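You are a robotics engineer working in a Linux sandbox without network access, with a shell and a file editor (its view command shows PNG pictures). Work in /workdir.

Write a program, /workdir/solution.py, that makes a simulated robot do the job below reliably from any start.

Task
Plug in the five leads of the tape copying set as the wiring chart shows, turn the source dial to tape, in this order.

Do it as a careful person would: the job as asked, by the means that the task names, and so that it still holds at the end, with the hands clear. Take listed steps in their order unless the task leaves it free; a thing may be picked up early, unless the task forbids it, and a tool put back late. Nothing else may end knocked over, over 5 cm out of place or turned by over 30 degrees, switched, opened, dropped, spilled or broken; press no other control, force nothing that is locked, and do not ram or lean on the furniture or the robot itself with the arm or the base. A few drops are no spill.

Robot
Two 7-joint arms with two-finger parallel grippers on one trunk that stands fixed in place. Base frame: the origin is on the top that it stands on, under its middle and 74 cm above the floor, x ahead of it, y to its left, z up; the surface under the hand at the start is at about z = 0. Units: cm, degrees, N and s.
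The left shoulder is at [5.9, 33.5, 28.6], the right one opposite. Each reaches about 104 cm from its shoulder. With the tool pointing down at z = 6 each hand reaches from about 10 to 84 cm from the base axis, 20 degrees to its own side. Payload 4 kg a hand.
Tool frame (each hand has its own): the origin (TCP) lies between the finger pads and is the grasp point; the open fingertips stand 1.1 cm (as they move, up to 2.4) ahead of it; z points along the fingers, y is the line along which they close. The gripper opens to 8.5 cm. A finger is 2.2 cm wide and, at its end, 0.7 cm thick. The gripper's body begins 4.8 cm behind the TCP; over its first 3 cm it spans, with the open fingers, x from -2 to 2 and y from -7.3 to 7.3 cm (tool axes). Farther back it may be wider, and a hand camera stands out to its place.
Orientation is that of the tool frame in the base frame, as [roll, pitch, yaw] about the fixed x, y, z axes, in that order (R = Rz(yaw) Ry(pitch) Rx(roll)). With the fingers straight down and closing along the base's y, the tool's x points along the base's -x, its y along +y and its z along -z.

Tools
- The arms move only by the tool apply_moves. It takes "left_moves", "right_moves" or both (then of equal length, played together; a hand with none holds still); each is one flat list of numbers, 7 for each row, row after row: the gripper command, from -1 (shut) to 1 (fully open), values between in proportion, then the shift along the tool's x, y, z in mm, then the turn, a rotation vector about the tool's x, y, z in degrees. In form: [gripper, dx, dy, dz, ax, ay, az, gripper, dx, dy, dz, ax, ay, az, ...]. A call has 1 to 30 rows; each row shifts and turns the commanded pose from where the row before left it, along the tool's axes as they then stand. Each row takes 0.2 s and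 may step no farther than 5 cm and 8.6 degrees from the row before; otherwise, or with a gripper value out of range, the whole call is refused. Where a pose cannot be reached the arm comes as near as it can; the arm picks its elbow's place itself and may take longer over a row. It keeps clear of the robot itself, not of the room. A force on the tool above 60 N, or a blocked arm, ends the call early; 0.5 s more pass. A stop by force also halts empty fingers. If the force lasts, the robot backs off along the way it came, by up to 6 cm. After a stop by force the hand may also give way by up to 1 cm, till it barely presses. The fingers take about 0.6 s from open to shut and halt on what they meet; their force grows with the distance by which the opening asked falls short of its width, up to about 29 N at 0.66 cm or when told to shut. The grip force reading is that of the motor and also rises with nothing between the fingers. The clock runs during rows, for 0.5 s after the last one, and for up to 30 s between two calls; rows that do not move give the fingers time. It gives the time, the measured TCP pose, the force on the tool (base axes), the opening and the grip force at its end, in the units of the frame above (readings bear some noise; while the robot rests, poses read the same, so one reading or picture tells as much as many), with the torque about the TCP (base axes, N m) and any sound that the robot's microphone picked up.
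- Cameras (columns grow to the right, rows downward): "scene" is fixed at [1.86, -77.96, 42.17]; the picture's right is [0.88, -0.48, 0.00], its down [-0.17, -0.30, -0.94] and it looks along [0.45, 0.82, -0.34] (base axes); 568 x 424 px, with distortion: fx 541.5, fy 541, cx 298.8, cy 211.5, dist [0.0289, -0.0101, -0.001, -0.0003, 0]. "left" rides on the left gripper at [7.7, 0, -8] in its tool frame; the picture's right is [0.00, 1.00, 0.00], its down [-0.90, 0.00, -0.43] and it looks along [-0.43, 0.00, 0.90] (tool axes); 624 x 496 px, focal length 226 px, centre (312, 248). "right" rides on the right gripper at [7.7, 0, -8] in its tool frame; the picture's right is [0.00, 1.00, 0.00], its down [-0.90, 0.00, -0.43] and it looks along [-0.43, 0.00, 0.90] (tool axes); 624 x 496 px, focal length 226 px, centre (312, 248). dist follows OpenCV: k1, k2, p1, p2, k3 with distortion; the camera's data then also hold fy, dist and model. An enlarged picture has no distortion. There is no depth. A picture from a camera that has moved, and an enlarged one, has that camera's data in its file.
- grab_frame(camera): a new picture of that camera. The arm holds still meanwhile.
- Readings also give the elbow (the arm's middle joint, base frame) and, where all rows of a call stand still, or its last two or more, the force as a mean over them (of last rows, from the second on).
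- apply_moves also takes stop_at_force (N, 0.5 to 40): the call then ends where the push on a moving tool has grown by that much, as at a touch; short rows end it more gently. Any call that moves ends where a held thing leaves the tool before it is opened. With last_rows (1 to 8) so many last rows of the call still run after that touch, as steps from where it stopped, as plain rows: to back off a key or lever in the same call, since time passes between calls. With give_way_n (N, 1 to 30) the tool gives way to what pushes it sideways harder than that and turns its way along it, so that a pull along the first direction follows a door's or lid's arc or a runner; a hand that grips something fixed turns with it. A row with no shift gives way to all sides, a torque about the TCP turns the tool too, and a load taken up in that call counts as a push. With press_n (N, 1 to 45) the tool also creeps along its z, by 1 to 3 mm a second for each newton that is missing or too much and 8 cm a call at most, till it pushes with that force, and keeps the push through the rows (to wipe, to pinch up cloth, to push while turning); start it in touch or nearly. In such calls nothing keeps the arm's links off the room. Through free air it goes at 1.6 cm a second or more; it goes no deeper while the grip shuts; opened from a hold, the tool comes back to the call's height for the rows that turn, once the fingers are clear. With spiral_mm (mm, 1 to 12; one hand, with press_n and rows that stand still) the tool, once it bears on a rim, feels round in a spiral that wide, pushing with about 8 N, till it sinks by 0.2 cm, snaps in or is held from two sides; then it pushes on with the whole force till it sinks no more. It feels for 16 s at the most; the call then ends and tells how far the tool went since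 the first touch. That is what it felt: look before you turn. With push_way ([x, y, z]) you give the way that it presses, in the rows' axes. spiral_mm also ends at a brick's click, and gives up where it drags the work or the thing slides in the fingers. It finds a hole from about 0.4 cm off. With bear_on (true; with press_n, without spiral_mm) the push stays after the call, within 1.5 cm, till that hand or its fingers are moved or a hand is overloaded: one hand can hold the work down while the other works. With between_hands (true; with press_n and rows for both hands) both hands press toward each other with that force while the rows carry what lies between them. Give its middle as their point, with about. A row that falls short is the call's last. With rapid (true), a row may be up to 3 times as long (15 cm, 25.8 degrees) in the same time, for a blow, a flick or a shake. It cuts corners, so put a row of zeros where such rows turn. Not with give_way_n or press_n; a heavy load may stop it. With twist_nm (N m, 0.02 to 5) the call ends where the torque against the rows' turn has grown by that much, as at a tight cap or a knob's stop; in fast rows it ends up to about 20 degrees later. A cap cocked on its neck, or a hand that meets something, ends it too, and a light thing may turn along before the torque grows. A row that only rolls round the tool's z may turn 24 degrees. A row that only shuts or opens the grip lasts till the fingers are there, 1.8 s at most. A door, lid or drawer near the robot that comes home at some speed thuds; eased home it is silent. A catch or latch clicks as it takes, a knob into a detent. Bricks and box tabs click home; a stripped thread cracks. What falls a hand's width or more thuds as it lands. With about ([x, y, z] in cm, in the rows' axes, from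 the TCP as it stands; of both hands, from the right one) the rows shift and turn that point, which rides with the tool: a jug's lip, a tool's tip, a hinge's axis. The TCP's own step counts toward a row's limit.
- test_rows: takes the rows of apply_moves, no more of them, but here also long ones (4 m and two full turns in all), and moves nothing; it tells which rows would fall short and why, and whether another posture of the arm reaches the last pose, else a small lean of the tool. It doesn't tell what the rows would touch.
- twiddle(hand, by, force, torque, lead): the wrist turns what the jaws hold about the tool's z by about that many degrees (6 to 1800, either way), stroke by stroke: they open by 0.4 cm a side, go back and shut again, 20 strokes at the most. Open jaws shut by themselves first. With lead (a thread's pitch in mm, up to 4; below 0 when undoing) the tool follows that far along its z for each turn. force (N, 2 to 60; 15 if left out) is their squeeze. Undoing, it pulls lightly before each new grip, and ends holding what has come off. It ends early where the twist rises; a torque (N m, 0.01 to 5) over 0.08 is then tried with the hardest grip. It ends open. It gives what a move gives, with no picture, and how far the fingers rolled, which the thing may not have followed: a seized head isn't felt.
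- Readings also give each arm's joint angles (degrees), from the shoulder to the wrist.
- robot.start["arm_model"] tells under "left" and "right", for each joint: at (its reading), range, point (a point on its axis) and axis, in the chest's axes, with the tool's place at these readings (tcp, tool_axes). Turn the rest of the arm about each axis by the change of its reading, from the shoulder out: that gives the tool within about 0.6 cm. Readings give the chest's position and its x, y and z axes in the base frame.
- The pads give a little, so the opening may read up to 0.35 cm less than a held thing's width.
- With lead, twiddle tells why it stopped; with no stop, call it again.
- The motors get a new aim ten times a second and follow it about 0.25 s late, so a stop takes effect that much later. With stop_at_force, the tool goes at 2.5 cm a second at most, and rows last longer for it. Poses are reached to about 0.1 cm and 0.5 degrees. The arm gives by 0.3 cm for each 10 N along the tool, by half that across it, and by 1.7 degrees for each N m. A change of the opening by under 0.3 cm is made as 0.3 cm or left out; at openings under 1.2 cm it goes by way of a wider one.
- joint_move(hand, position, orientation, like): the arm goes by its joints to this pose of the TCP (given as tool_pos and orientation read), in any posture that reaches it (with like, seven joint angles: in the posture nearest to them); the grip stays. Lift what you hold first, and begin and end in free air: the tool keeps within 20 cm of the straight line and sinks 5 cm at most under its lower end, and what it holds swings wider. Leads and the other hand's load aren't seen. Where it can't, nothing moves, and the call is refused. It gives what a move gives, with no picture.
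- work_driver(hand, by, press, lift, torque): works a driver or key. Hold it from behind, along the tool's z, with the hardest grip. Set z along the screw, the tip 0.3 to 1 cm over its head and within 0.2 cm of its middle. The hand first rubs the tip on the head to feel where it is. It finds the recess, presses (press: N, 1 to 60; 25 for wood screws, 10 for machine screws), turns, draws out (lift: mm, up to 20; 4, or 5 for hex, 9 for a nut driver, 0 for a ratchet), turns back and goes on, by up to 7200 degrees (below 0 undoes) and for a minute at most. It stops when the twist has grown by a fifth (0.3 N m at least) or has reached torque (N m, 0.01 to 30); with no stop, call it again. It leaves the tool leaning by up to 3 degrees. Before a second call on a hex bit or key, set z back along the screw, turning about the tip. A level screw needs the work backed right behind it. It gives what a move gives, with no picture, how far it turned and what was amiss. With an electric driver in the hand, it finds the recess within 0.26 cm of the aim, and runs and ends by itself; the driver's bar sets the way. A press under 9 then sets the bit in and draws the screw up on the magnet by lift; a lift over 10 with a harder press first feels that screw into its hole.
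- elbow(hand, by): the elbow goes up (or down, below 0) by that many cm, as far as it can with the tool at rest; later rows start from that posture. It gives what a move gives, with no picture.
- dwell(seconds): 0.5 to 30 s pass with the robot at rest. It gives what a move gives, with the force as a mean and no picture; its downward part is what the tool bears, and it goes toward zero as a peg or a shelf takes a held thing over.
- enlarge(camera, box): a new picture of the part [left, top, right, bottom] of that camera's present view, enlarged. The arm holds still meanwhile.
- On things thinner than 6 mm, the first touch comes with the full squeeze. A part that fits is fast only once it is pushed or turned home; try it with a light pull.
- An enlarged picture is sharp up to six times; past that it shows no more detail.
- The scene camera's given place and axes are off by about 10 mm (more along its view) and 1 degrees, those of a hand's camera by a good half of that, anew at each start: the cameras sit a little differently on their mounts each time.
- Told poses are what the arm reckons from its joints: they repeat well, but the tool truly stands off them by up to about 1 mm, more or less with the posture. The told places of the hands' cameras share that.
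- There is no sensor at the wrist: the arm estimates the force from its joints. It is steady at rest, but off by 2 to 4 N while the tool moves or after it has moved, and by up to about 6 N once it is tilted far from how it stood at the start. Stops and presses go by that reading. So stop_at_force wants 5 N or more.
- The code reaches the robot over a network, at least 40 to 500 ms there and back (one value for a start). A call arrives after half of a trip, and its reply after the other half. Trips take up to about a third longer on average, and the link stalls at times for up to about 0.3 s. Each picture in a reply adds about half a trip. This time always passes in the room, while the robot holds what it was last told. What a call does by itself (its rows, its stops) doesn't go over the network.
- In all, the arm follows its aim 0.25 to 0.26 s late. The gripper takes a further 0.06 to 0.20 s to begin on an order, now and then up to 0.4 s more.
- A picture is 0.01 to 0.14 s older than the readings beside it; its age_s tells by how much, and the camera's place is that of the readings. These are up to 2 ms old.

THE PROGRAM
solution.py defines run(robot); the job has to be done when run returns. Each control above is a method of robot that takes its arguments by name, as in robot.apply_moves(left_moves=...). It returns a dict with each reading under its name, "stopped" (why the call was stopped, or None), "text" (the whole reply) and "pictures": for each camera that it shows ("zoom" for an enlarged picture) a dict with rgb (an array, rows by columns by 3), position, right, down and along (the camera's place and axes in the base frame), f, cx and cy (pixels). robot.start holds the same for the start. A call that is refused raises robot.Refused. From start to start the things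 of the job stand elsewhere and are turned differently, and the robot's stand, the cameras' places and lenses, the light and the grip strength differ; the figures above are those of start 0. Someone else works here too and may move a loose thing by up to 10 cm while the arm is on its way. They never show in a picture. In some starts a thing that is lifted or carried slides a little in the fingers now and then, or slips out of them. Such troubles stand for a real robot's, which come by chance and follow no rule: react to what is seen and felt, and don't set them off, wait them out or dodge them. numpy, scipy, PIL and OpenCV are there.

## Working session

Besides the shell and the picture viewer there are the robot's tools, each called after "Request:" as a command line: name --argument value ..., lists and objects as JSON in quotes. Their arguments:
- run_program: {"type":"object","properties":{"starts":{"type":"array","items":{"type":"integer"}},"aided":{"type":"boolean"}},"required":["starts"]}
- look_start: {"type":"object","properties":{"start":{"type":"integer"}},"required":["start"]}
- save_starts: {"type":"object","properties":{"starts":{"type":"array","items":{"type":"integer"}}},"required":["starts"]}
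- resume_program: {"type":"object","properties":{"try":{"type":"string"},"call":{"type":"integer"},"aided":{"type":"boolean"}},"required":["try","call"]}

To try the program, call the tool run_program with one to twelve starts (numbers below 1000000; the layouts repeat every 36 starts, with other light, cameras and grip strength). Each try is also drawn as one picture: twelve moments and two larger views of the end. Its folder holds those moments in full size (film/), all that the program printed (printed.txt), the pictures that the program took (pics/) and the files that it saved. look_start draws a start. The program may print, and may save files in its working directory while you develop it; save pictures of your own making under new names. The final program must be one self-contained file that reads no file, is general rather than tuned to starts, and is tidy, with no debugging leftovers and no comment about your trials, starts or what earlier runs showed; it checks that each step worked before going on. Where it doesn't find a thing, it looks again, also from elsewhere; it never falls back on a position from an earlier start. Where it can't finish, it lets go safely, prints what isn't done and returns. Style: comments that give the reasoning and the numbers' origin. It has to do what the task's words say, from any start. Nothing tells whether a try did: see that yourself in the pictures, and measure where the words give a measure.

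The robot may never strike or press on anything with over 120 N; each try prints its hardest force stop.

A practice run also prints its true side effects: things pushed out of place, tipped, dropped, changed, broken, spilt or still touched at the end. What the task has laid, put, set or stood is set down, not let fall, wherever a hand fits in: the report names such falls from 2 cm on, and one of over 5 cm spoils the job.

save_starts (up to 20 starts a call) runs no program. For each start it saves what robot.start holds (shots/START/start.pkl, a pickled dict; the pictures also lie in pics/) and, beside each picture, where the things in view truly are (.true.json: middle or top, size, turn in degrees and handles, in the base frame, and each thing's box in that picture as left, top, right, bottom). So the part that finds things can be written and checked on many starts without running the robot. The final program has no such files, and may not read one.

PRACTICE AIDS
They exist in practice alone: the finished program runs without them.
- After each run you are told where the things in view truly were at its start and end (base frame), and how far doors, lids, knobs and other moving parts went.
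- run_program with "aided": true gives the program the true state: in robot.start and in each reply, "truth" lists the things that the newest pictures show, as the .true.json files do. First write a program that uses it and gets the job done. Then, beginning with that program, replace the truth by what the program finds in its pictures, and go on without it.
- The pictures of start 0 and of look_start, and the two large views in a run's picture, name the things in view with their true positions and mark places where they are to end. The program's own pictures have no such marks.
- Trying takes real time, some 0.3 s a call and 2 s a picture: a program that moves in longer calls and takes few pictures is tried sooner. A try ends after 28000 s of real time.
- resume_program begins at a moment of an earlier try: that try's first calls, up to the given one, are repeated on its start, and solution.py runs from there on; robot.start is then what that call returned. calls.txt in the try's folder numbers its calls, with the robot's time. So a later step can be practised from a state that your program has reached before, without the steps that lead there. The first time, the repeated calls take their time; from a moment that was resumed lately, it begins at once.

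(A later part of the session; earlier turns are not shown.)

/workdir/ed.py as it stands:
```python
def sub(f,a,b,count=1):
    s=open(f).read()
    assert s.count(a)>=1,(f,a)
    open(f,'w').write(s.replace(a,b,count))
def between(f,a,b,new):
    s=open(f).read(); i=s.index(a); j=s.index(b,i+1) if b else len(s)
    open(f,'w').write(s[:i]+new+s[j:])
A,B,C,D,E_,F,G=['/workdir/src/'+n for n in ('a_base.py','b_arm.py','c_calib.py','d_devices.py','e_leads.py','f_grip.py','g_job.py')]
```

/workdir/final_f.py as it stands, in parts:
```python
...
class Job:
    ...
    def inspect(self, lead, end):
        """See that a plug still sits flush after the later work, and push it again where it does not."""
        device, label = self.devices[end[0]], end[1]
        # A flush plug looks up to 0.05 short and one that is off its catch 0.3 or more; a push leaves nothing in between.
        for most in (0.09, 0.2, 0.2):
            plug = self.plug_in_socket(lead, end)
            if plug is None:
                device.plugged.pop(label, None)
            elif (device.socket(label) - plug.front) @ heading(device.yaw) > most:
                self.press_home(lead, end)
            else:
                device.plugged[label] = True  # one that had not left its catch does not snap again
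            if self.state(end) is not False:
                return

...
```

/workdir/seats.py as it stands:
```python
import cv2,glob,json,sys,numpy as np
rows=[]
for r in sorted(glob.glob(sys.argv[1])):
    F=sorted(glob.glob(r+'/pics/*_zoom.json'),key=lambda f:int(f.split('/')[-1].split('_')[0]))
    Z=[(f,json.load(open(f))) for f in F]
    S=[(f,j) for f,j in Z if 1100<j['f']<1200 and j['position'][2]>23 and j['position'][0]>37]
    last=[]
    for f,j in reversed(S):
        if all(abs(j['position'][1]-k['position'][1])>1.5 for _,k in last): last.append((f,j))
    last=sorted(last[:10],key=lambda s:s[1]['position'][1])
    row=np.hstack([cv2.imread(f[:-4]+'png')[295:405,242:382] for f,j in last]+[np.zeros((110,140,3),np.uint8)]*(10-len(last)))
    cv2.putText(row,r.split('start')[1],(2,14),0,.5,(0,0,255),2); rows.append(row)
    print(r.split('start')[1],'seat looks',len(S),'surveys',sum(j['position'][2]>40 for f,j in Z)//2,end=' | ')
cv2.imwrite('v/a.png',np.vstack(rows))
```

```bash
cd /workdir && grep -E "pushed short|DONE|STARTED|TROUBLE|in socket|nudged" runs/059_start216317/notes.txt | cut -c1-130; python3 - <<'E'
from ed import *
sub(G,"# A flush plug looks up to 0.05 short and one that is off its catch 0.3 or more; a push leaves nothing in between.",
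      "# A flush plug looks up to 0.05 short, or 0.15 where its device has shifted; one off its catch looks 0.3 or more.")
E
python3 mkfinal.py && cp solution.py final_g.py && diff final_f.py final_g.py
```

```text
31 pushed short 0.94 at 0 0 [-1.8, 1.3, -1.9] False
34 pushed short 0.98 at 0 1 [-2.0, 2.8, -2.2] False
37 pushed short 0.97 at 0 -1 [-0.7, 0.9, -2.2] False
40 pushed short 0.89 at 1 0 [-2.2, 1.4, -1.8] False
43 pushed short 0.96 at -1 0 [-2.3, 1.3, -2.0] False
46 pushed short 0.96 at 0 2 [-2.3, 2.8, -1.2] False
49 pushed short 0.96 at 0 -2 [-2.2, 2.7, -1.6] False
52 pushed short 0.65 at 1 1 [-2.3, 2.2, -5.0] False
62 DONE ('audio converter', 'DATA') [-3.8, 1.0, -5.1] [-0.03  0.16  0.07]
95 pushed short 1.07 at 0 0 [1.5, -1.3, 1.0] False
98 pushed short 1.10 at 0 1 [-2.0, 0.8, -0.3] False
101 pushed short 0.84 at 0 -1 [-0.5, 0.2, -0.9] False
104 pushed short 1.12 at 1 0 [-0.1, 0.4, -1.2] False
107 pushed short 0.63 at -1 0 [-0.3, 0.8, -4.5] False
116 DONE ('disk drive', 'DATA') [-2.1, -1.4, -2.4] [-0.13  0.14 -0.09]
147 pushed short 1.52 at 0 0 [0.0, 1.7, -0.9] False
150 pushed short 1.51 at 0 1 [0.7, -1.0, 0.5] False
153 pushed short 1.51 at 0 -1 [0.5, 0.9, -0.6] False
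156 pushed short 0.65 at 1 0 [0.6, 3.3, 0.5] False
168 DONE ('audio converter', 'SPKR') [-3.3, 3.8, -1.1] [ 0.37 -0.01 -0.08]
199 pushed short 1.54 at 0 0 [1.2, 0.2, -1.4] False
202 pushed short 1.54 at 0 1 [-0.8, 0.0, -0.1] False
205 pushed short 1.53 at 0 -1 [-0.6, 1.6, -1.1] False
208 pushed short 1.53 at 1 0 [-0.1, -0.6, 0.1] False
211 pushed short 0.61 at -1 0 [0.3, 1.0, -0.9] False
224 DONE ('small speaker', 'IN') [-2.3, -0.2, -3.6] [ 0.26  0.05 -0.09]
229 in socket ('small speaker', 'IN') [ 0.03 -0.05] yaw -0.8 like 0.97
232 in socket ('disk drive', 'DATA') [ 0.07 -0.13] yaw -1.5 like 0.97
235 in socket ('audio converter', 'SPKR') [ 0.03 -0.  ] yaw -1.5 like 0.98
238 in socket ('audio converter', 'DATA') [-0.   -0.05] yaw -0.8 like 0.98
241 in socket ('audio converter', 'IN R') [-0.   -0.03] yaw -1.5 like 0.99
244 in socket ('audio converter', 'IN L') [-0.  0.] yaw -1.5 like 0.99
247 in socket ('cassette player', 'PLAY R') [ 0.03 -0.08] yaw 0.7 like 0.96
253 in socket ('cassette player', 'PLAY L') [0.03 0.1 ] yaw -0.0 like 0.98
256 in socket ('cassette player', '9V IN') [0.03 0.05] yaw 0.7 like 0.98
259 in socket ('battery pack', '9V OUT') [0.03 0.07] yaw -0.0 like 0.96
same code as src_031: False | lines 1503 | longest 128
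185c185
<         """Push a started plug on, by distance at the most, till it snaps home; then take most of the load off.
---
>         """Push a started plug on, by distance at the most, till it has snapped and bears; then take most of the load off.
190c190,191
<         Its catch has some 0.2 of free play, so it is pushed on till it bears, and is left with a push rather than a pull."""
---
>         It may snap 0.2 before it is flush and goes just as hard after that, so only a full push that no longer moves
>         it counts as bearing. It is left with a push of about 3 N rather than a pull."""
192c193
<         most = PUSH / max(-self.axes[2, 2], 0.7)
---
>         most, gone = PUSH / max(-self.axes[2, 2], 0.7), 0.0
196,197c197,198
<             gone = (self.place - start) @ way
<             if (self.snapped and push > 8) or gone > distance:
---
>             before, gone = gone, (self.place - start) @ way
>             if (self.snapped and push > PUSH - 4 and gone - before < 0.04) or gone > distance:
205c206
<         self.shift(self.place - start - ordered + 0.1 * way)
---
>         self.shift(self.place - start - ordered + 0.2 * way)
1104c1105
<         width = device.size[0]
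---
>         width, backed = device.size[0], False  # backed: it has not yielded to a push, which counts for more than the line
1111c1112
<             if device.plugged or rounds == 5 or (gap < 0.6 and abs(skew) < 2):
---
>             if device.plugged or rounds == 5 or ((gap < 0.6 or backed) and abs(skew) < 2):
1116a1118
>                 backed = max(gone) < 0.3
1119c1121,1123
<                 device.front = device.front + self.nudge(device, 0.0, distance=min(gap + 0.6, 5.0)) * heading(device.yaw)
---
>                 gone = self.nudge(device, 0.0, distance=min(gap + 0.6, 5.0))
>                 device.front = device.front + gone * heading(device.yaw)
>                 backed = gone < 0.3 and abs(skew) < 2
1278,1279c1282,1283
<         The fingers centre a plug sideways, so a miss is one of height. The mouth takes a pin from about 0.18 off, hence
<         the steps of 0.2; the first aim is a little high, since the cord's weight draws a held plug down."""
---
>         The fingers centre a plug sideways, so a miss is mostly one of height. The mouth takes a pin from about 0.18 off,
>         hence the steps of 0.2; all aims are a little high, since the cord's weight draws a held plug down."""
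1281,1282c1285,1286
<         for higher in (0.06, 0.26, -0.14, 0.46, -0.34):
<             seat, axes = grip.pose(socket + higher * UP, yaw)
---
>         for left, up in ((0, 0), (0, 1), (0, -1), (1, 0), (-1, 0), (0, 2), (0, -2), (1, 1), (-1, 1), (1, -1), (-1, -1)):
>             seat, axes = grip.pose(socket + 0.2 * left * heading(yaw + 90) + (0.2 * up + 0.06) * UP, yaw)
1449c1453
<         # A flush plug looks up to 0.05 short and one that is off its catch 0.3 or more; a push leaves nothing in between.
---
>         # A flush plug looks up to 0.05 short, or 0.15 where its device has shifted; one off its catch looks 0.3 or more.
```

Request:
run_program --starts '[252036,252073,252111,252149,252186,252224,252262,252300,252337,252375,252412,252449]'

```text
start 252036: the program ran to its end; ended at 1461 s after 775 calls; force stops 0; side effects: none; picture: runs/060_start252036/film.png
truly, at the start (base frame, cm): red lead middle [22.2, 26.8, 0.3]; red plug middle [34.3, 28.5, 0.6], turned -97.0 degrees; red plug middle [33.6, 22.1, 0.6], turned -97.0 degrees; yellow lead middle [22.0, 9.1, 0.3]; yellow plug middle [32.3, 15.3, 0.6], turned -74.0 degrees; yellow plug middle [34.1, 9.2, 0.6], turned -74.0 degrees; green lead middle [23.7, 0.2, 0.3]; green plug middle [35.6, 3.3, 0.6], turned -90.0 degrees; green plug middle [35.6, -3.1, 0.6], turned -90.0 degrees; white lead middle [27.1, -20.0, 0.2]; white plug middle [37.9, -17.0, 0.6], turned -75.0 degrees; white plug middle [39.5, -23.2, 0.6], turned -75.0 degrees; blue lead middle [21.0, -26.3, 0.3]; blue plug middle [32.8, -23.9, 0.5], turned -94.0 degrees; blue plug middle [32.3, -30.3, 0.5], turned -94.0 degrees; source dial middle [50.8, -6.9, 8.1], turned to 0.0 degrees (shut 0.0,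 open 120.0)
truly, at the end (base frame, cm): red lead middle [34.3, 3.0, 1.9]; red plug middle [45.9, 8.8, 3.6], turned -90.0 degrees; red plug middle [45.8, -2.6, 3.6], turned -91.0 degrees; yellow lead middle [34.5, 29.4, 1.5]; yellow plug middle [45.7, 35.2, 3.6], turned -89.0 degrees; yellow plug middle [45.7, 24.7, 3.6], turned -90.0 degrees; green lead middle [34.9, -23.7, 1.7]; green plug middle [45.6, -14.2, 3.6], turned -91.0 degrees; green plug middle [45.9, -33.6, 3.6], turned -90.0 degrees; white lead middle [34.9, 9.1, 1.7]; white plug middle [45.9, 12.6, 3.6], turned -90.0 degrees; white plug middle [45.9, 1.0, 3.6], turned -91.0 degrees; blue lead middle [34.3, -16.1, 1.7]; blue plug middle [45.4, -10.3, 3.6], turned -91.0 degrees; blue plug middle [45.7, -22.1, 3.6], turned -91.0 degrees; source dial middle [52.8, -6.7, 8.1], turned to 120.0 degrees (shut 0.0, open 120.0)
truly, parts that move: source dial turns from 0 (shut) to 120 (open) degrees: 0 at the start, 0 to 120 on the way, 120 at the end
All five leads are plugged in and the dial is at TAPE.

start 252073: the program ran to its end; ended at 1210 s after 691 calls; force stops 0; side effects: none; picture: runs/060_start252073/film.png
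truly, at the start (base frame, cm): red lead middle [29.2, 21.1, 0.3]; red plug middle [40.9, 25.0, 0.6], turned -87.0 degrees; red plug middle [41.2, 18.6, 0.6], turned -87.0 degrees; yellow lead middle [22.8, 7.1, 0.3]; yellow plug middle [32.9, 13.7, 0.6], turned -72.0 degrees; yellow plug middle [34.8, 7.6, 0.6], turned -72.0 degrees; green lead middle [25.3, -9.3, 0.3]; green plug middle [37.1, -5.9, 0.6], turned -89.0 degrees; green plug middle [37.2, -12.3, 0.6], turned -89.0 degrees; white lead middle [27.4, -28.4, 0.3]; white plug middle [37.8, -22.5, 0.6], turned -77.0 degrees; white plug middle [39.9, -28.4, 0.6], turned -75.0 degrees; blue lead middle [26.5, -30.9, 0.5]; blue plug middle [39.3, -33.0, 0.5], turned -109.0 degrees; blue plug middle [35.0, -38.1, 0.5], turned -109.0 degrees; source dial middle [51.3, -11.2, 8.1], turned to 0.0 degrees (shut 0.0, open 120.0)
truly, at the end (base frame, cm): red lead middle [34.3, -1.6, 1.9]; red plug middle [45.9, 4.2, 3.6], turned -90.0 degrees; red plug middle [45.9, -7.2, 3.6], turned -91.0 degrees; yellow lead middle [34.4, 24.5, 1.6]; yellow plug middle [45.7, 30.0, 3.6], turned -89.0 degrees; yellow plug middle [45.7, 20.0, 3.6], turned -90.0 degrees; green lead middle [35.0, -28.5, 1.7]; green plug middle [45.7, -18.9, 3.6], turned -90.0 degrees; green plug middle [45.9, -38.5, 3.6], turned -90.0 degrees; white lead middle [34.3, 2.0, 1.8]; white plug middle [45.9, 8.0, 3.6], turned -90.0 degrees; white plug middle [45.9, -3.6, 3.6], turned -91.0 degrees; blue lead middle [34.3, -20.7, 1.7]; blue plug middle [45.5, -15.0, 3.6], turned -91.0 degrees; blue plug middle [45.7, -26.7, 3.6], turned -90.0 degrees; source dial middle [52.9, -11.3, 8.1], turned to 120.0 degrees (shut 0.0, open 120.0)
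truly, parts that move: source dial turns from 0 (shut) to 120 (open) degrees: 0 at the start, 0 to 120 on the way, 120 at the end
All five leads are plugged in and the dial is at TAPE.

start 252111: the program ran to its end; ended at 1441 s after 825 calls; force stops 0; side effects: none; picture: runs/060_start252111/film.png
truly, at the start (base frame, cm): red lead middle [20.8, 22.1, 0.4]; red plug middle [32.7, 25.2, 0.6], turned -90.0 degrees; red plug middle [32.6, 18.9, 0.6], turned -91.0 degrees; yellow lead middle [27.3, 18.6, 0.3]; yellow plug middle [39.1, 21.3, 0.6], turned -92.0 degrees; yellow plug middle [38.8, 14.9, 0.6], turned -92.0 degrees; green lead middle [24.7, 4.0, 0.3]; green plug middle [35.8, 9.5, 0.6], turned -78.0 degrees; green plug middle [37.0, 3.3, 0.6], turned -78.0 degrees; white lead middle [22.5, -10.8, 0.3]; white plug middle [32.9, -4.2, 0.6], turned -73.0 degrees; white plug middle [34.8, -10.3, 0.6], turned -73.0 degrees; blue lead middle [20.1, -24.3, 0.3]; blue plug middle [29.2, -16.4, 0.5], turned -65.0 degrees; blue plug middle [32.0, -22.2, 0.5], turned -65.0 degrees; source dial middle [51.2, -1.6, 8.1], turned to 0.0 degrees (shut 0.0, open 120.0)
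truly, at the end (base frame, cm): red lead middle [34.4, 8.1, 1.7]; red plug middle [45.9, 14.3, 3.6], turned -90.0 degrees; red plug middle [45.8, 2.4, 3.6], turned -91.0 degrees; yellow lead middle [34.4, 34.2, 1.5]; yellow plug middle [45.7, 38.9, 3.5], turned -90.0 degrees; yellow plug middle [45.7, 30.2, 3.6], turned -90.0 degrees; green lead middle [34.9, -18.6, 1.8]; green plug middle [45.6, -9.2, 3.6], turned -91.0 degrees; green plug middle [45.9, -28.4, 3.6], turned -90.0 degrees; white lead middle [34.4, 12.3, 1.8]; white plug middle [45.9, 18.1, 3.6], turned -90.0 degrees; white plug middle [45.9, 6.0, 3.6], turned -91.0 degrees; blue lead middle [34.3, -11.8, 1.8]; blue plug middle [45.4, -5.3, 3.6], turned -91.0 degrees; blue plug middle [45.7, -18.5, 3.6], turned -91.0 degrees; source dial middle [52.8, -1.7, 8.1], turned to 120.0 degrees (shut 0.0, open 120.0)
truly, parts that move: source dial turns from 0 (shut) to 120 (open) degrees: 0 at the start, 0 to 120 on the way, 120 at the end
All five leads are plugged in and the dial is at TAPE.

start 252149: the program ran to its end; ended at 1508 s after 773 calls; force stops 0; side effects: none; picture: runs/060_start252149/film.png
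truly, at the start (base frame, cm): red lead middle [19.4, 13.7, 0.3]; red plug middle [30.7, 18.5, 0.6], turned -82.0 degrees; red plug middle [31.6, 12.2, 0.6], turned -82.0 degrees; yellow lead middle [24.9, 1.2, 0.3]; yellow plug middle [35.8, 6.5, 0.6], turned -80.0 degrees; yellow plug middle [36.9, 0.2, 0.6], turned -80.0 degrees; green lead middle [26.2, -17.7, 0.3]; green plug middle [36.7, -11.2, 0.6], turned -72.0 degrees; green plug middle [38.5, -17.3, 0.6], turned -77.0 degrees; white lead middle [23.7, -21.6, 0.4]; white plug middle [36.6, -23.9, 0.6], turned -107.0 degrees; white plug middle [31.7, -30.4, 0.6], turned -120.0 degrees; blue lead middle [23.0, -34.0, 0.3]; blue plug middle [35.0, -35.3, 0.5], turned -112.0 degrees; blue plug middle [32.7, -41.3, 0.5], turned -112.0 degrees; source dial middle [52.8, -18.0, 8.1], turned to 0.0 degrees (shut 0.0, open 120.0)
truly, at the end (base frame, cm): red lead middle [34.3, -8.1, 1.9]; red plug middle [45.9, -2.0, 3.6], turned -90.0 degrees; red plug middle [45.9, -14.0, 3.6], turned -90.0 degrees; yellow lead middle [34.4, 17.8, 1.5]; yellow plug middle [45.7, 22.7, 3.6], turned -89.0 degrees; yellow plug middle [45.7, 13.8, 3.6], turned -90.0 degrees; green lead middle [35.2, -35.5, 1.7]; green plug middle [45.9, -25.7, 3.6], turned -90.0 degrees; green plug middle [45.9, -45.8, 3.6], turned -90.0 degrees; white lead middle [34.4, -4.1, 1.8]; white plug middle [45.9, 1.8, 3.6], turned -90.0 degrees; white plug middle [45.9, -10.4, 3.6], turned -90.0 degrees; blue lead middle [34.4, -27.9, 1.8]; blue plug middle [45.7, -21.8, 3.6], turned -90.0 degrees; blue plug middle [45.7, -34.3, 3.6], turned -91.0 degrees; source dial middle [53.0, -18.1, 8.1], turned to 120.0 degrees (shut 0.0, open 120.0)
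truly, parts that move: source dial turns from 0 (shut) to 120 (open) degrees: 0 at the start, 0 to 120 on the way, 120 at the end
All five leads are plugged in and the dial is at TAPE.

start 252186: the program ran to its end; ended at 1266 s after 743 calls; force stops 0; side effects: none; picture: runs/060_start252186/film.png
truly, at the start (base frame, cm): red lead middle [16.6, 17.6, 0.3]; red plug middle [28.9, 17.2, 0.6], turned -107.0 degrees; red plug middle [27.0, 11.1, 0.6], turned -107.0 degrees; yellow lead middle [28.2, 6.0, 0.3]; yellow plug middle [40.1, 4.2, 0.6], turned -114.0 degrees; yellow plug middle [37.5, -1.7, 0.6], turned -114.0 degrees; green lead middle [27.9, -10.0, 0.3]; green plug middle [40.2, -9.9, 0.6], turned -105.0 degrees; green plug middle [38.6, -16.1, 0.6], turned -105.0 degrees; white lead middle [26.4, -21.0, 0.3]; white plug middle [38.6, -22.5, 0.6], turned -112.0 degrees; white plug middle [36.3, -28.5, 0.6], turned -112.0 degrees; blue lead middle [21.9, -33.1, 0.3]; blue plug middle [34.0, -33.8, 0.5], turned -109.0 degrees; blue plug middle [31.9, -39.9, 0.5], turned -109.0 degrees; source dial middle [51.7, -17.2, 8.1], turned to 0.0 degrees (shut 0.0, open 120.0)
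truly, at the end (base frame, cm): red lead middle [34.3, -7.4, 1.9]; red plug middle [45.9, -1.3, 3.6], turned -90.0 degrees; red plug middle [45.9, -13.0, 3.6], turned -91.0 degrees; yellow lead middle [34.4, 18.5, 1.4]; yellow plug middle [45.7, 23.5, 3.5], turned -90.0 degrees; yellow plug middle [45.7, 14.5, 3.6], turned -90.0 degrees; green lead middle [34.9, -33.8, 1.7]; green plug middle [45.8, -24.6, 3.6], turned -90.0 degrees; green plug middle [45.9, -43.4, 3.6], turned -90.0 degrees; white lead middle [34.4, -3.3, 1.8]; white plug middle [45.9, 2.5, 3.6], turned -90.0 degrees; white plug middle [45.9, -9.4, 3.6], turned -91.0 degrees; blue lead middle [34.4, -27.1, 1.8]; blue plug middle [45.5, -20.8, 3.6], turned -90.0 degrees; blue plug middle [45.7, -33.9, 3.6], turned -90.0 degrees; source dial middle [52.9, -17.1, 8.1], turned to 120.0 degrees (shut 0.0, open 120.0)
truly, parts that move: source dial turns from 0 (shut) to 120 (open) degrees: 0 at the start, 0 to 120 on the way, 120 at the end
All five leads are plugged in and the dial is at TAPE.

start 252224: the program ran to its end; ended at 1403 s after 719 calls; force stops 0; side effects: none; picture: runs/060_start252224/film.png
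truly, at the start (base frame, cm): red lead middle [23.3, 33.8, 0.3]; red plug middle [35.5, 32.2, 0.6], turned -112.0 degrees; red plug middle [33.1, 26.3, 0.6], turned -112.0 degrees; yellow lead middle [26.9, 21.7, 0.3]; yellow plug middle [38.2, 17.4, 0.6], turned -126.0 degrees; yellow plug middle [34.4, 12.2, 0.6], turned -126.0 degrees; green lead middle [25.8, -1.1, 0.4]; green plug middle [35.6, 6.5, 0.6], turned -62.0 degrees; green plug middle [37.9, 0.7, 0.6], turned -70.0 degrees; white lead middle [23.9, -2.1, 0.5]; white plug middle [36.2, -6.5, 0.6], turned -119.0 degrees; white plug middle [30.7, -11.6, 0.6], turned -129.0 degrees; blue lead middle [28.4, -23.1, 0.3]; blue plug middle [40.4, -24.7, 0.5], turned -113.0 degrees; blue plug middle [37.8, -30.6, 0.5], turned -113.0 degrees; source dial middle [52.9, -7.0, 8.1], turned to 0.0 degrees (shut 0.0, open 120.0)
truly, at the end (base frame, cm): red lead middle [34.4, 3.1, 1.9]; red plug middle [45.9, 9.4, 3.6], turned -90.0 degrees; red plug middle [45.9, -3.0, 3.6], turned -91.0 degrees; yellow lead middle [34.4, 29.7, 1.5]; yellow plug middle [45.7, 34.9, 3.6], turned -90.0 degrees; yellow plug middle [45.7, 25.3, 3.6], turned -90.0 degrees; green lead middle [35.1, -25.0, 1.8]; green plug middle [45.8, -14.6, 3.6], turned -90.0 degrees; green plug middle [45.9, -34.7, 3.6], turned -90.0 degrees; white lead middle [34.4, 6.9, 1.8]; white plug middle [46.0, 13.2, 3.6], turned -90.0 degrees; white plug middle [45.9, 0.6, 3.6], turned -91.0 degrees; blue lead middle [34.4, -17.2, 1.7]; blue plug middle [45.6, -10.7, 3.6], turned -90.0 degrees; blue plug middle [45.7, -23.9, 3.6], turned -91.0 degrees; source dial middle [52.9, -7.0, 8.1], turned to 120.0 degrees (shut 0.0, open 120.0)
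truly, parts that move: source dial turns from 0 (shut) to 120 (open) degrees: 0 at the start, 0 to 120 on the way, 120 at the end
All five leads are plugged in and the dial is at TAPE.

start 252262: the program ran to its end; ended at 1559 s after 791 calls; force stops 0; side effects: none; picture: runs/060_start252262/film.png
truly, at the start (base frame, cm): red lead middle [26.1, 29.7, 0.3]; red plug middle [38.4, 30.3, 0.6], turned -102.0 degrees; red plug middle [37.0, 24.1, 0.6], turned -102.0 degrees; yellow lead middle [21.8, 11.3, 0.3]; yellow plug middle [32.2, 17.5, 0.6], turned -74.0 degrees; yellow plug middle [33.9, 11.4, 0.6], turned -74.0 degrees; green lead middle [28.4, 1.3, 0.3]; green plug middle [40.7, 1.9, 0.6], turned -102.0 degrees; green plug middle [39.3, -4.4, 0.6], turned -102.0 degrees; white lead middle [27.3, -16.5, 0.3]; white plug middle [37.2, -9.2, 0.6], turned -69.0 degrees; white plug middle [39.5, -15.1, 0.6], turned -69.0 degrees; blue lead middle [24.1, -33.0, 0.3]; blue plug middle [34.3, -26.7, 0.5], turned -74.0 degrees; blue plug middle [36.1, -32.8, 0.5], turned -74.0 degrees; source dial middle [52.2, -6.5, 8.1], turned to 0.0 degrees (shut 0.0, open 120.0)
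truly, at the end (base frame, cm): red lead middle [34.3, 3.0, 1.9]; red plug middle [45.9, 8.7, 3.6], turned -90.0 degrees; red plug middle [45.9, -2.4, 3.6], turned -91.0 degrees; yellow lead middle [34.4, 28.7, 1.5]; yellow plug middle [45.7, 33.9, 3.5], turned -90.0 degrees; yellow plug middle [45.7, 24.5, 3.6], turned -90.0 degrees; green lead middle [34.9, -23.1, 1.7]; green plug middle [45.8, -14.0, 3.6], turned -90.0 degrees; green plug middle [45.9, -32.6, 3.6], turned -89.0 degrees; white lead middle [34.3, 7.0, 1.8]; white plug middle [45.9, 12.5, 3.6], turned -90.0 degrees; white plug middle [45.9, 1.2, 3.6], turned -91.0 degrees; blue lead middle [34.3, -15.7, 1.7]; blue plug middle [45.6, -10.1, 3.6], turned -90.0 degrees; blue plug middle [45.7, -21.5, 3.6], turned -91.0 degrees; source dial middle [52.9, -6.4, 8.1], turned to 120.0 degrees (shut 0.0, open 120.0)
truly, parts that move: source dial turns from 0 (shut) to 120 (open) degrees: 0 at the start, 0 to 120 on the way, 120 at the end
All five leads are plugged in and the dial is at TAPE.

start 252300: the program ran to its end; ended at 1236 s after 787 calls; force stops 0; side effects: none; picture: runs/060_start252300/film.png
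truly, at the start (base frame, cm): red lead middle [18.1, 21.3, 0.3]; red plug middle [26.2, 30.6, 0.6], turned -56.0 degrees; red plug middle [29.7, 25.3, 0.6], turned -56.0 degrees; yellow lead middle [16.3, 8.6, 0.3]; yellow plug middle [28.2, 7.0, 0.6], turned -113.0 degrees; yellow plug middle [25.7, 1.1, 0.6], turned -113.0 degrees; green lead middle [27.7, -4.0, 0.3]; green plug middle [39.2, 0.4, 0.6], turned -84.0 degrees; green plug middle [39.8, -6.0, 0.6], turned -84.0 degrees; white lead middle [26.7, -15.0, 0.3]; white plug middle [38.9, -14.0, 0.6], turned -100.0 degrees; white plug middle [37.8, -20.3, 0.6], turned -101.0 degrees; blue lead middle [28.3, -23.7, 0.3]; blue plug middle [40.2, -25.9, 0.5], turned -117.0 degrees; blue plug middle [37.3, -31.7, 0.5], turned -116.0 degrees; source dial middle [52.9, -7.0, 8.1], turned to 0.0 degrees (shut 0.0, open 120.0)
truly, at the end (base frame, cm): red lead middle [34.4, 2.8, 1.9]; red plug middle [45.9, 8.9, 3.6], turned -90.0 degrees; red plug middle [45.9, -3.0, 3.6], turned -90.0 degrees; yellow lead middle [34.4, 28.5, 1.5]; yellow plug middle [45.7, 32.9, 3.5], turned -91.0 degrees; yellow plug middle [45.7, 24.7, 3.6], turned -90.0 degrees; green lead middle [35.0, -23.8, 1.7]; green plug middle [45.9, -14.6, 3.6], turned -90.0 degrees; green plug middle [45.9, -33.5, 3.6], turned -91.0 degrees; white lead middle [34.4, 6.8, 1.8]; white plug middle [45.9, 12.7, 3.6], turned -90.0 degrees; white plug middle [45.9, 0.6, 3.6], turned -90.0 degrees; blue lead middle [34.4, -16.9, 1.8]; blue plug middle [45.7, -10.8, 3.6], turned -89.0 degrees; blue plug middle [45.7, -23.0, 3.6], turned -91.0 degrees; source dial middle [53.0, -7.0, 8.1], turned to 120.0 degrees (shut 0.0, open 120.0)
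truly, parts that move: source dial turns from 0 (shut) to 120 (open) degrees: 0 at the start, 0 to 120 on the way, 120 at the end
All five leads are plugged in and the dial is at TAPE.

start 252337: the program ran to its end; ended at 1410 s after 796 calls; force stops 0; side effects: none; picture: runs/060_start252337/film.png
truly, at the start (base frame, cm): red plug middle [22.1, 12.9, 0.6], turned -85.0 degrees; red plug middle [22.4, 6.5, 0.6], turned -87.0 degrees; yellow lead middle [22.3, 14.0, 0.3]; yellow plug middle [34.1, 11.8, 0.6], turned -116.0 degrees; yellow plug middle [31.3, 6.0, 0.6], turned -116.0 degrees; green lead middle [24.2, -10.3, 0.3]; green plug middle [36.4, -11.2, 0.6], turned -109.0 degrees; green plug middle [34.3, -17.2, 0.6], turned -109.0 degrees; white lead middle [20.8, -23.0, 0.3]; white plug middle [33.1, -21.9, 0.6], turned -100.0 degrees; white plug middle [32.0, -28.2, 0.6], turned -100.0 degrees; blue lead middle [22.5, -31.4, 0.3]; blue plug middle [34.5, -32.5, 0.5], turned -111.0 degrees; blue plug middle [32.2, -38.5, 0.5], turned -111.0 degrees; source dial middle [47.9, -17.0, 8.1], turned to 0.0 degrees (shut 0.0, open 120.0); small speaker middle [44.0, -43.3, 6.8], turned -92.0 degrees
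truly, at the end (base frame, cm): red lead middle [29.4, -7.5, 1.6]; red plug middle [40.9, -1.3, 3.6], turned -90.0 degrees; red plug middle [40.9, -12.9, 3.6], turned -90.0 degrees; yellow lead middle [29.5, 17.4, 1.6]; yellow plug middle [40.7, 22.9, 3.6], turned -90.0 degrees; yellow plug middle [40.7, 14.5, 3.6], turned -90.0 degrees; green lead middle [30.0, -33.8, 1.7]; green plug middle [40.8, -24.5, 3.6], turned -90.0 degrees; green plug middle [40.9, -43.5, 3.6], turned -90.0 degrees; white lead middle [29.3, -3.2, 1.8]; white plug middle [40.9, 2.5, 3.6], turned -90.0 degrees; white plug middle [40.9, -9.3, 3.6], turned -91.0 degrees; blue lead middle [29.4, -27.0, 1.8]; blue plug middle [40.6, -20.6, 3.6], turned -91.0 degrees; blue plug middle [40.7, -33.8, 3.6], turned -92.0 degrees; source dial middle [47.9, -17.0, 8.1], turned to 120.0 degrees (shut 0.0, open 120.0)
truly, parts that move: source dial turns from 0 (shut) to 120 (open) degrees: 0 at the start, 0 to 120 on the way, 120 at the end
All five leads are plugged in and the dial is at TAPE.

start 252375: the program ran to its end; ended at 1322 s after 810 calls; force stops 0; side effects: none; picture: runs/060_start252375/film.png
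truly, at the start (base frame, cm): red lead middle [21.2, 19.8, 0.3]; red plug middle [30.1, 28.9, 0.6], turned -61.0 degrees; red plug middle [32.5, 22.8, 0.6], turned -55.0 degrees; yellow lead middle [17.2, 10.5, 0.4]; yellow plug middle [26.9, 18.0, 0.6], turned -64.0 degrees; yellow plug middle [28.9, 12.1, 0.6], turned -66.0 degrees; green lead middle [20.1, -5.3, 0.3]; green plug middle [28.2, 3.9, 0.6], turned -56.0 degrees; green plug middle [31.7, -1.4, 0.6], turned -56.0 degrees; white lead middle [22.1, -18.9, 0.3]; white plug middle [31.7, -11.4, 0.6], turned -69.0 degrees; white plug middle [34.4, -17.2, 0.6], turned -67.0 degrees; blue lead middle [15.0, -21.7, 0.4]; blue plug middle [27.3, -23.3, 0.6], turned -111.0 degrees; blue plug middle [24.1, -28.7, 0.5], turned -108.0 degrees; source dial middle [46.8, -7.6, 8.1], turned to 0.0 degrees (shut 0.0, open 120.0)
truly, at the end (base frame, cm): red lead middle [29.3, 2.7, 1.9]; red plug middle [40.9, 9.0, 3.6], turned -90.0 degrees; red plug middle [40.8, -3.3, 3.6], turned -91.0 degrees; yellow lead middle [29.4, 28.5, 1.5]; yellow plug middle [40.7, 32.8, 3.6], turned -91.0 degrees; yellow plug middle [40.7, 24.9, 3.6], turned -90.0 degrees; green lead middle [29.8, -23.9, 1.7]; green plug middle [40.6, -15.0, 3.6], turned -91.0 degrees; green plug middle [40.9, -33.4, 3.6], turned -90.0 degrees; white lead middle [29.4, 6.5, 1.8]; white plug middle [40.9, 12.8, 3.6], turned -90.0 degrees; white plug middle [40.9, 0.3, 3.6], turned -91.0 degrees; blue lead middle [29.3, -17.0, 1.7]; blue plug middle [40.5, -11.1, 3.6], turned -91.0 degrees; blue plug middle [40.7, -23.2, 3.6], turned -91.0 degrees; source dial middle [47.8, -7.5, 8.1], turned to 120.0 degrees (shut 0.0, open 120.0)
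truly, parts that move: source dial turns from 0 (shut) to 120 (open) degrees: 0 at the start, 0 to 120 on the way, 120 at the end
All five leads are plugged in and the dial is at TAPE.

start 252412: the program ran to its end; ended at 1377 s after 770 calls; force stops 0; side effects: none; picture: runs/060_start252412/film.png
truly, at the start (base frame, cm): red lead middle [22.3, 35.1, 0.3]; red plug middle [33.1, 41.1, 0.6], turned -76.0 degrees; red plug middle [34.6, 34.9, 0.6], turned -76.0 degrees; yellow lead middle [25.3, 13.3, 0.3]; yellow plug middle [33.4, 22.2, 0.6], turned -57.0 degrees; yellow plug middle [36.8, 16.8, 0.6], turned -58.0 degrees; green lead middle [19.2, -0.3, 0.3]; green plug middle [27.3, 8.5, 0.6], turned -60.0 degrees; green plug middle [32.5, 0.7, 0.6], turned -76.0 degrees; white lead middle [22.1, -10.5, 0.3]; white plug middle [34.4, -11.0, 0.6], turned -107.0 degrees; white plug middle [32.5, -17.1, 0.6], turned -107.0 degrees; blue lead middle [22.9, -24.2, 0.3]; blue plug middle [34.8, -25.9, 0.5], turned -114.0 degrees; blue plug middle [32.2, -31.8, 0.5], turned -114.0 degrees; source dial middle [47.2, -2.8, 8.1], turned to 0.0 degrees (shut 0.0, open 120.0)
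truly, at the end (base frame, cm): red lead middle [29.4, 7.5, 1.9]; red plug middle [40.9, 13.7, 3.6], turned -90.0 degrees; red plug middle [40.9, 1.4, 3.6], turned -90.0 degrees; yellow lead middle [29.4, 33.9, 1.5]; yellow plug middle [40.7, 39.3, 3.6], turned -89.0 degrees; yellow plug middle [40.7, 29.5, 3.6], turned -90.0 degrees; green lead middle [34.8, -18.9, 2.4]; green plug middle [40.8, -10.2, 3.6], turned -90.0 degrees; green plug middle [40.9, -29.0, 3.6], turned -90.0 degrees; white lead middle [29.4, 11.3, 1.8]; white plug middle [40.9, 17.5, 3.6], turned -90.0 degrees; white plug middle [40.9, 5.0, 3.6], turned -90.0 degrees; blue lead middle [29.5, -11.4, 1.6]; blue plug middle [40.6, -6.3, 3.6], turned -90.0 degrees; blue plug middle [40.7, -18.0, 3.6], turned -92.0 degrees; source dial middle [47.9, -2.7, 8.1], turned to 120.0 degrees (shut 0.0, open 120.0)
truly, parts that move: source dial turns from 0 (shut) to 120 (open) degrees: 0 at the start, 0 to 120 on the way, 120 at the end
All five leads are plugged in and the dial is at TAPE.

start 252449: the program ran to its end; ended at 1359 s after 770 calls; force stops 0; side effects: none; picture: runs/060_start252449/film.png
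truly, at the start (base frame, cm): red lead middle [20.5, 36.9, 0.3]; red plug middle [32.3, 40.4, 0.6], turned -88.0 degrees; red plug middle [32.5, 34.0, 0.6], turned -89.0 degrees; yellow lead middle [22.2, 24.4, 0.3]; yellow plug middle [33.9, 21.6, 0.6], turned -118.0 degrees; yellow plug middle [30.9, 16.0, 0.6], turned -118.0 degrees; green lead middle [23.5, 2.5, 0.3]; green plug middle [35.1, 6.5, 0.6], turned -86.0 degrees; green plug middle [35.5, 0.1, 0.6], turned -86.0 degrees; white lead middle [23.8, -11.0, 0.3]; white plug middle [34.3, -5.3, 0.6], turned -72.0 degrees; white plug middle [36.3, -11.4, 0.6], turned -72.0 degrees; blue lead middle [10.5, -19.0, 0.3]; blue plug middle [22.1, -15.7, 0.5], turned -89.0 degrees; blue plug middle [22.2, -22.1, 0.5], turned -89.0 degrees; source dial middle [46.6, -2.1, 8.1], turned to 0.0 degrees (shut 0.0, open 120.0)
truly, at the end (base frame, cm): red lead middle [29.3, 7.8, 1.9]; red plug middle [40.9, 13.7, 3.6], turned -90.0 degrees; red plug middle [40.8, 2.1, 3.6], turned -91.0 degrees; yellow lead middle [29.4, 33.4, 1.6]; yellow plug middle [40.7, 38.0, 3.7], turned -91.0 degrees; yellow plug middle [40.7, 29.5, 3.6], turned -90.0 degrees; green lead middle [30.2, -20.1, 1.7]; green plug middle [40.6, -9.5, 3.6], turned -91.0 degrees; green plug middle [40.9, -31.1, 3.6], turned -90.0 degrees; white lead middle [29.4, 12.3, 1.8]; white plug middle [41.0, 17.5, 3.6], turned -90.0 degrees; white plug middle [40.9, 5.7, 3.6], turned -91.0 degrees; blue lead middle [29.3, -11.9, 1.7]; blue plug middle [40.4, -5.6, 3.6], turned -91.0 degrees; blue plug middle [40.7, -18.2, 3.6], turned -90.0 degrees; source dial middle [47.8, -2.0, 8.1], turned to 120.0 degrees (shut 0.0, open 120.0)
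truly, parts that move: source dial turns from 0 (shut) to 120 (open) degrees: 0 at the start, 0 to 120 on the way, 120 at the end
All five leads are plugged in and the dial is at TAPE.
```

```bash
cd /workdir && cmp solution.py final_g.py && cmp solution.py runs/060_start252449/solution.py && echo same && python3 seats.py 'runs/060_*'; ls runs/060_start252412/film
```

```text
same
252036 seat looks 10 surveys 15 | 252073 seat looks 10 surveys 14 | 252111 seat looks 10 surveys 16 | 252149 seat looks 10 surveys 16 | 252186 seat looks 10 surveys 16 | 252224 seat looks 10 surveys 14 | 252262 seat looks 10 surveys 15 | 252300 seat looks 10 surveys 15 | 252337 seat looks 10 surveys 20 | 252375 seat looks 10 surveys 14 | 252412 seat looks 10 surveys 14 | 252449 seat looks 10 surveys 14 | 00_0s.png
01_46s.png
02_97s.png
03_140s.png
04_205s.png
05_290s.png
06_491s.png
07_692s.png
08_857s.png
09_1001s.png
10_1241s.png
11_1377s.png
```

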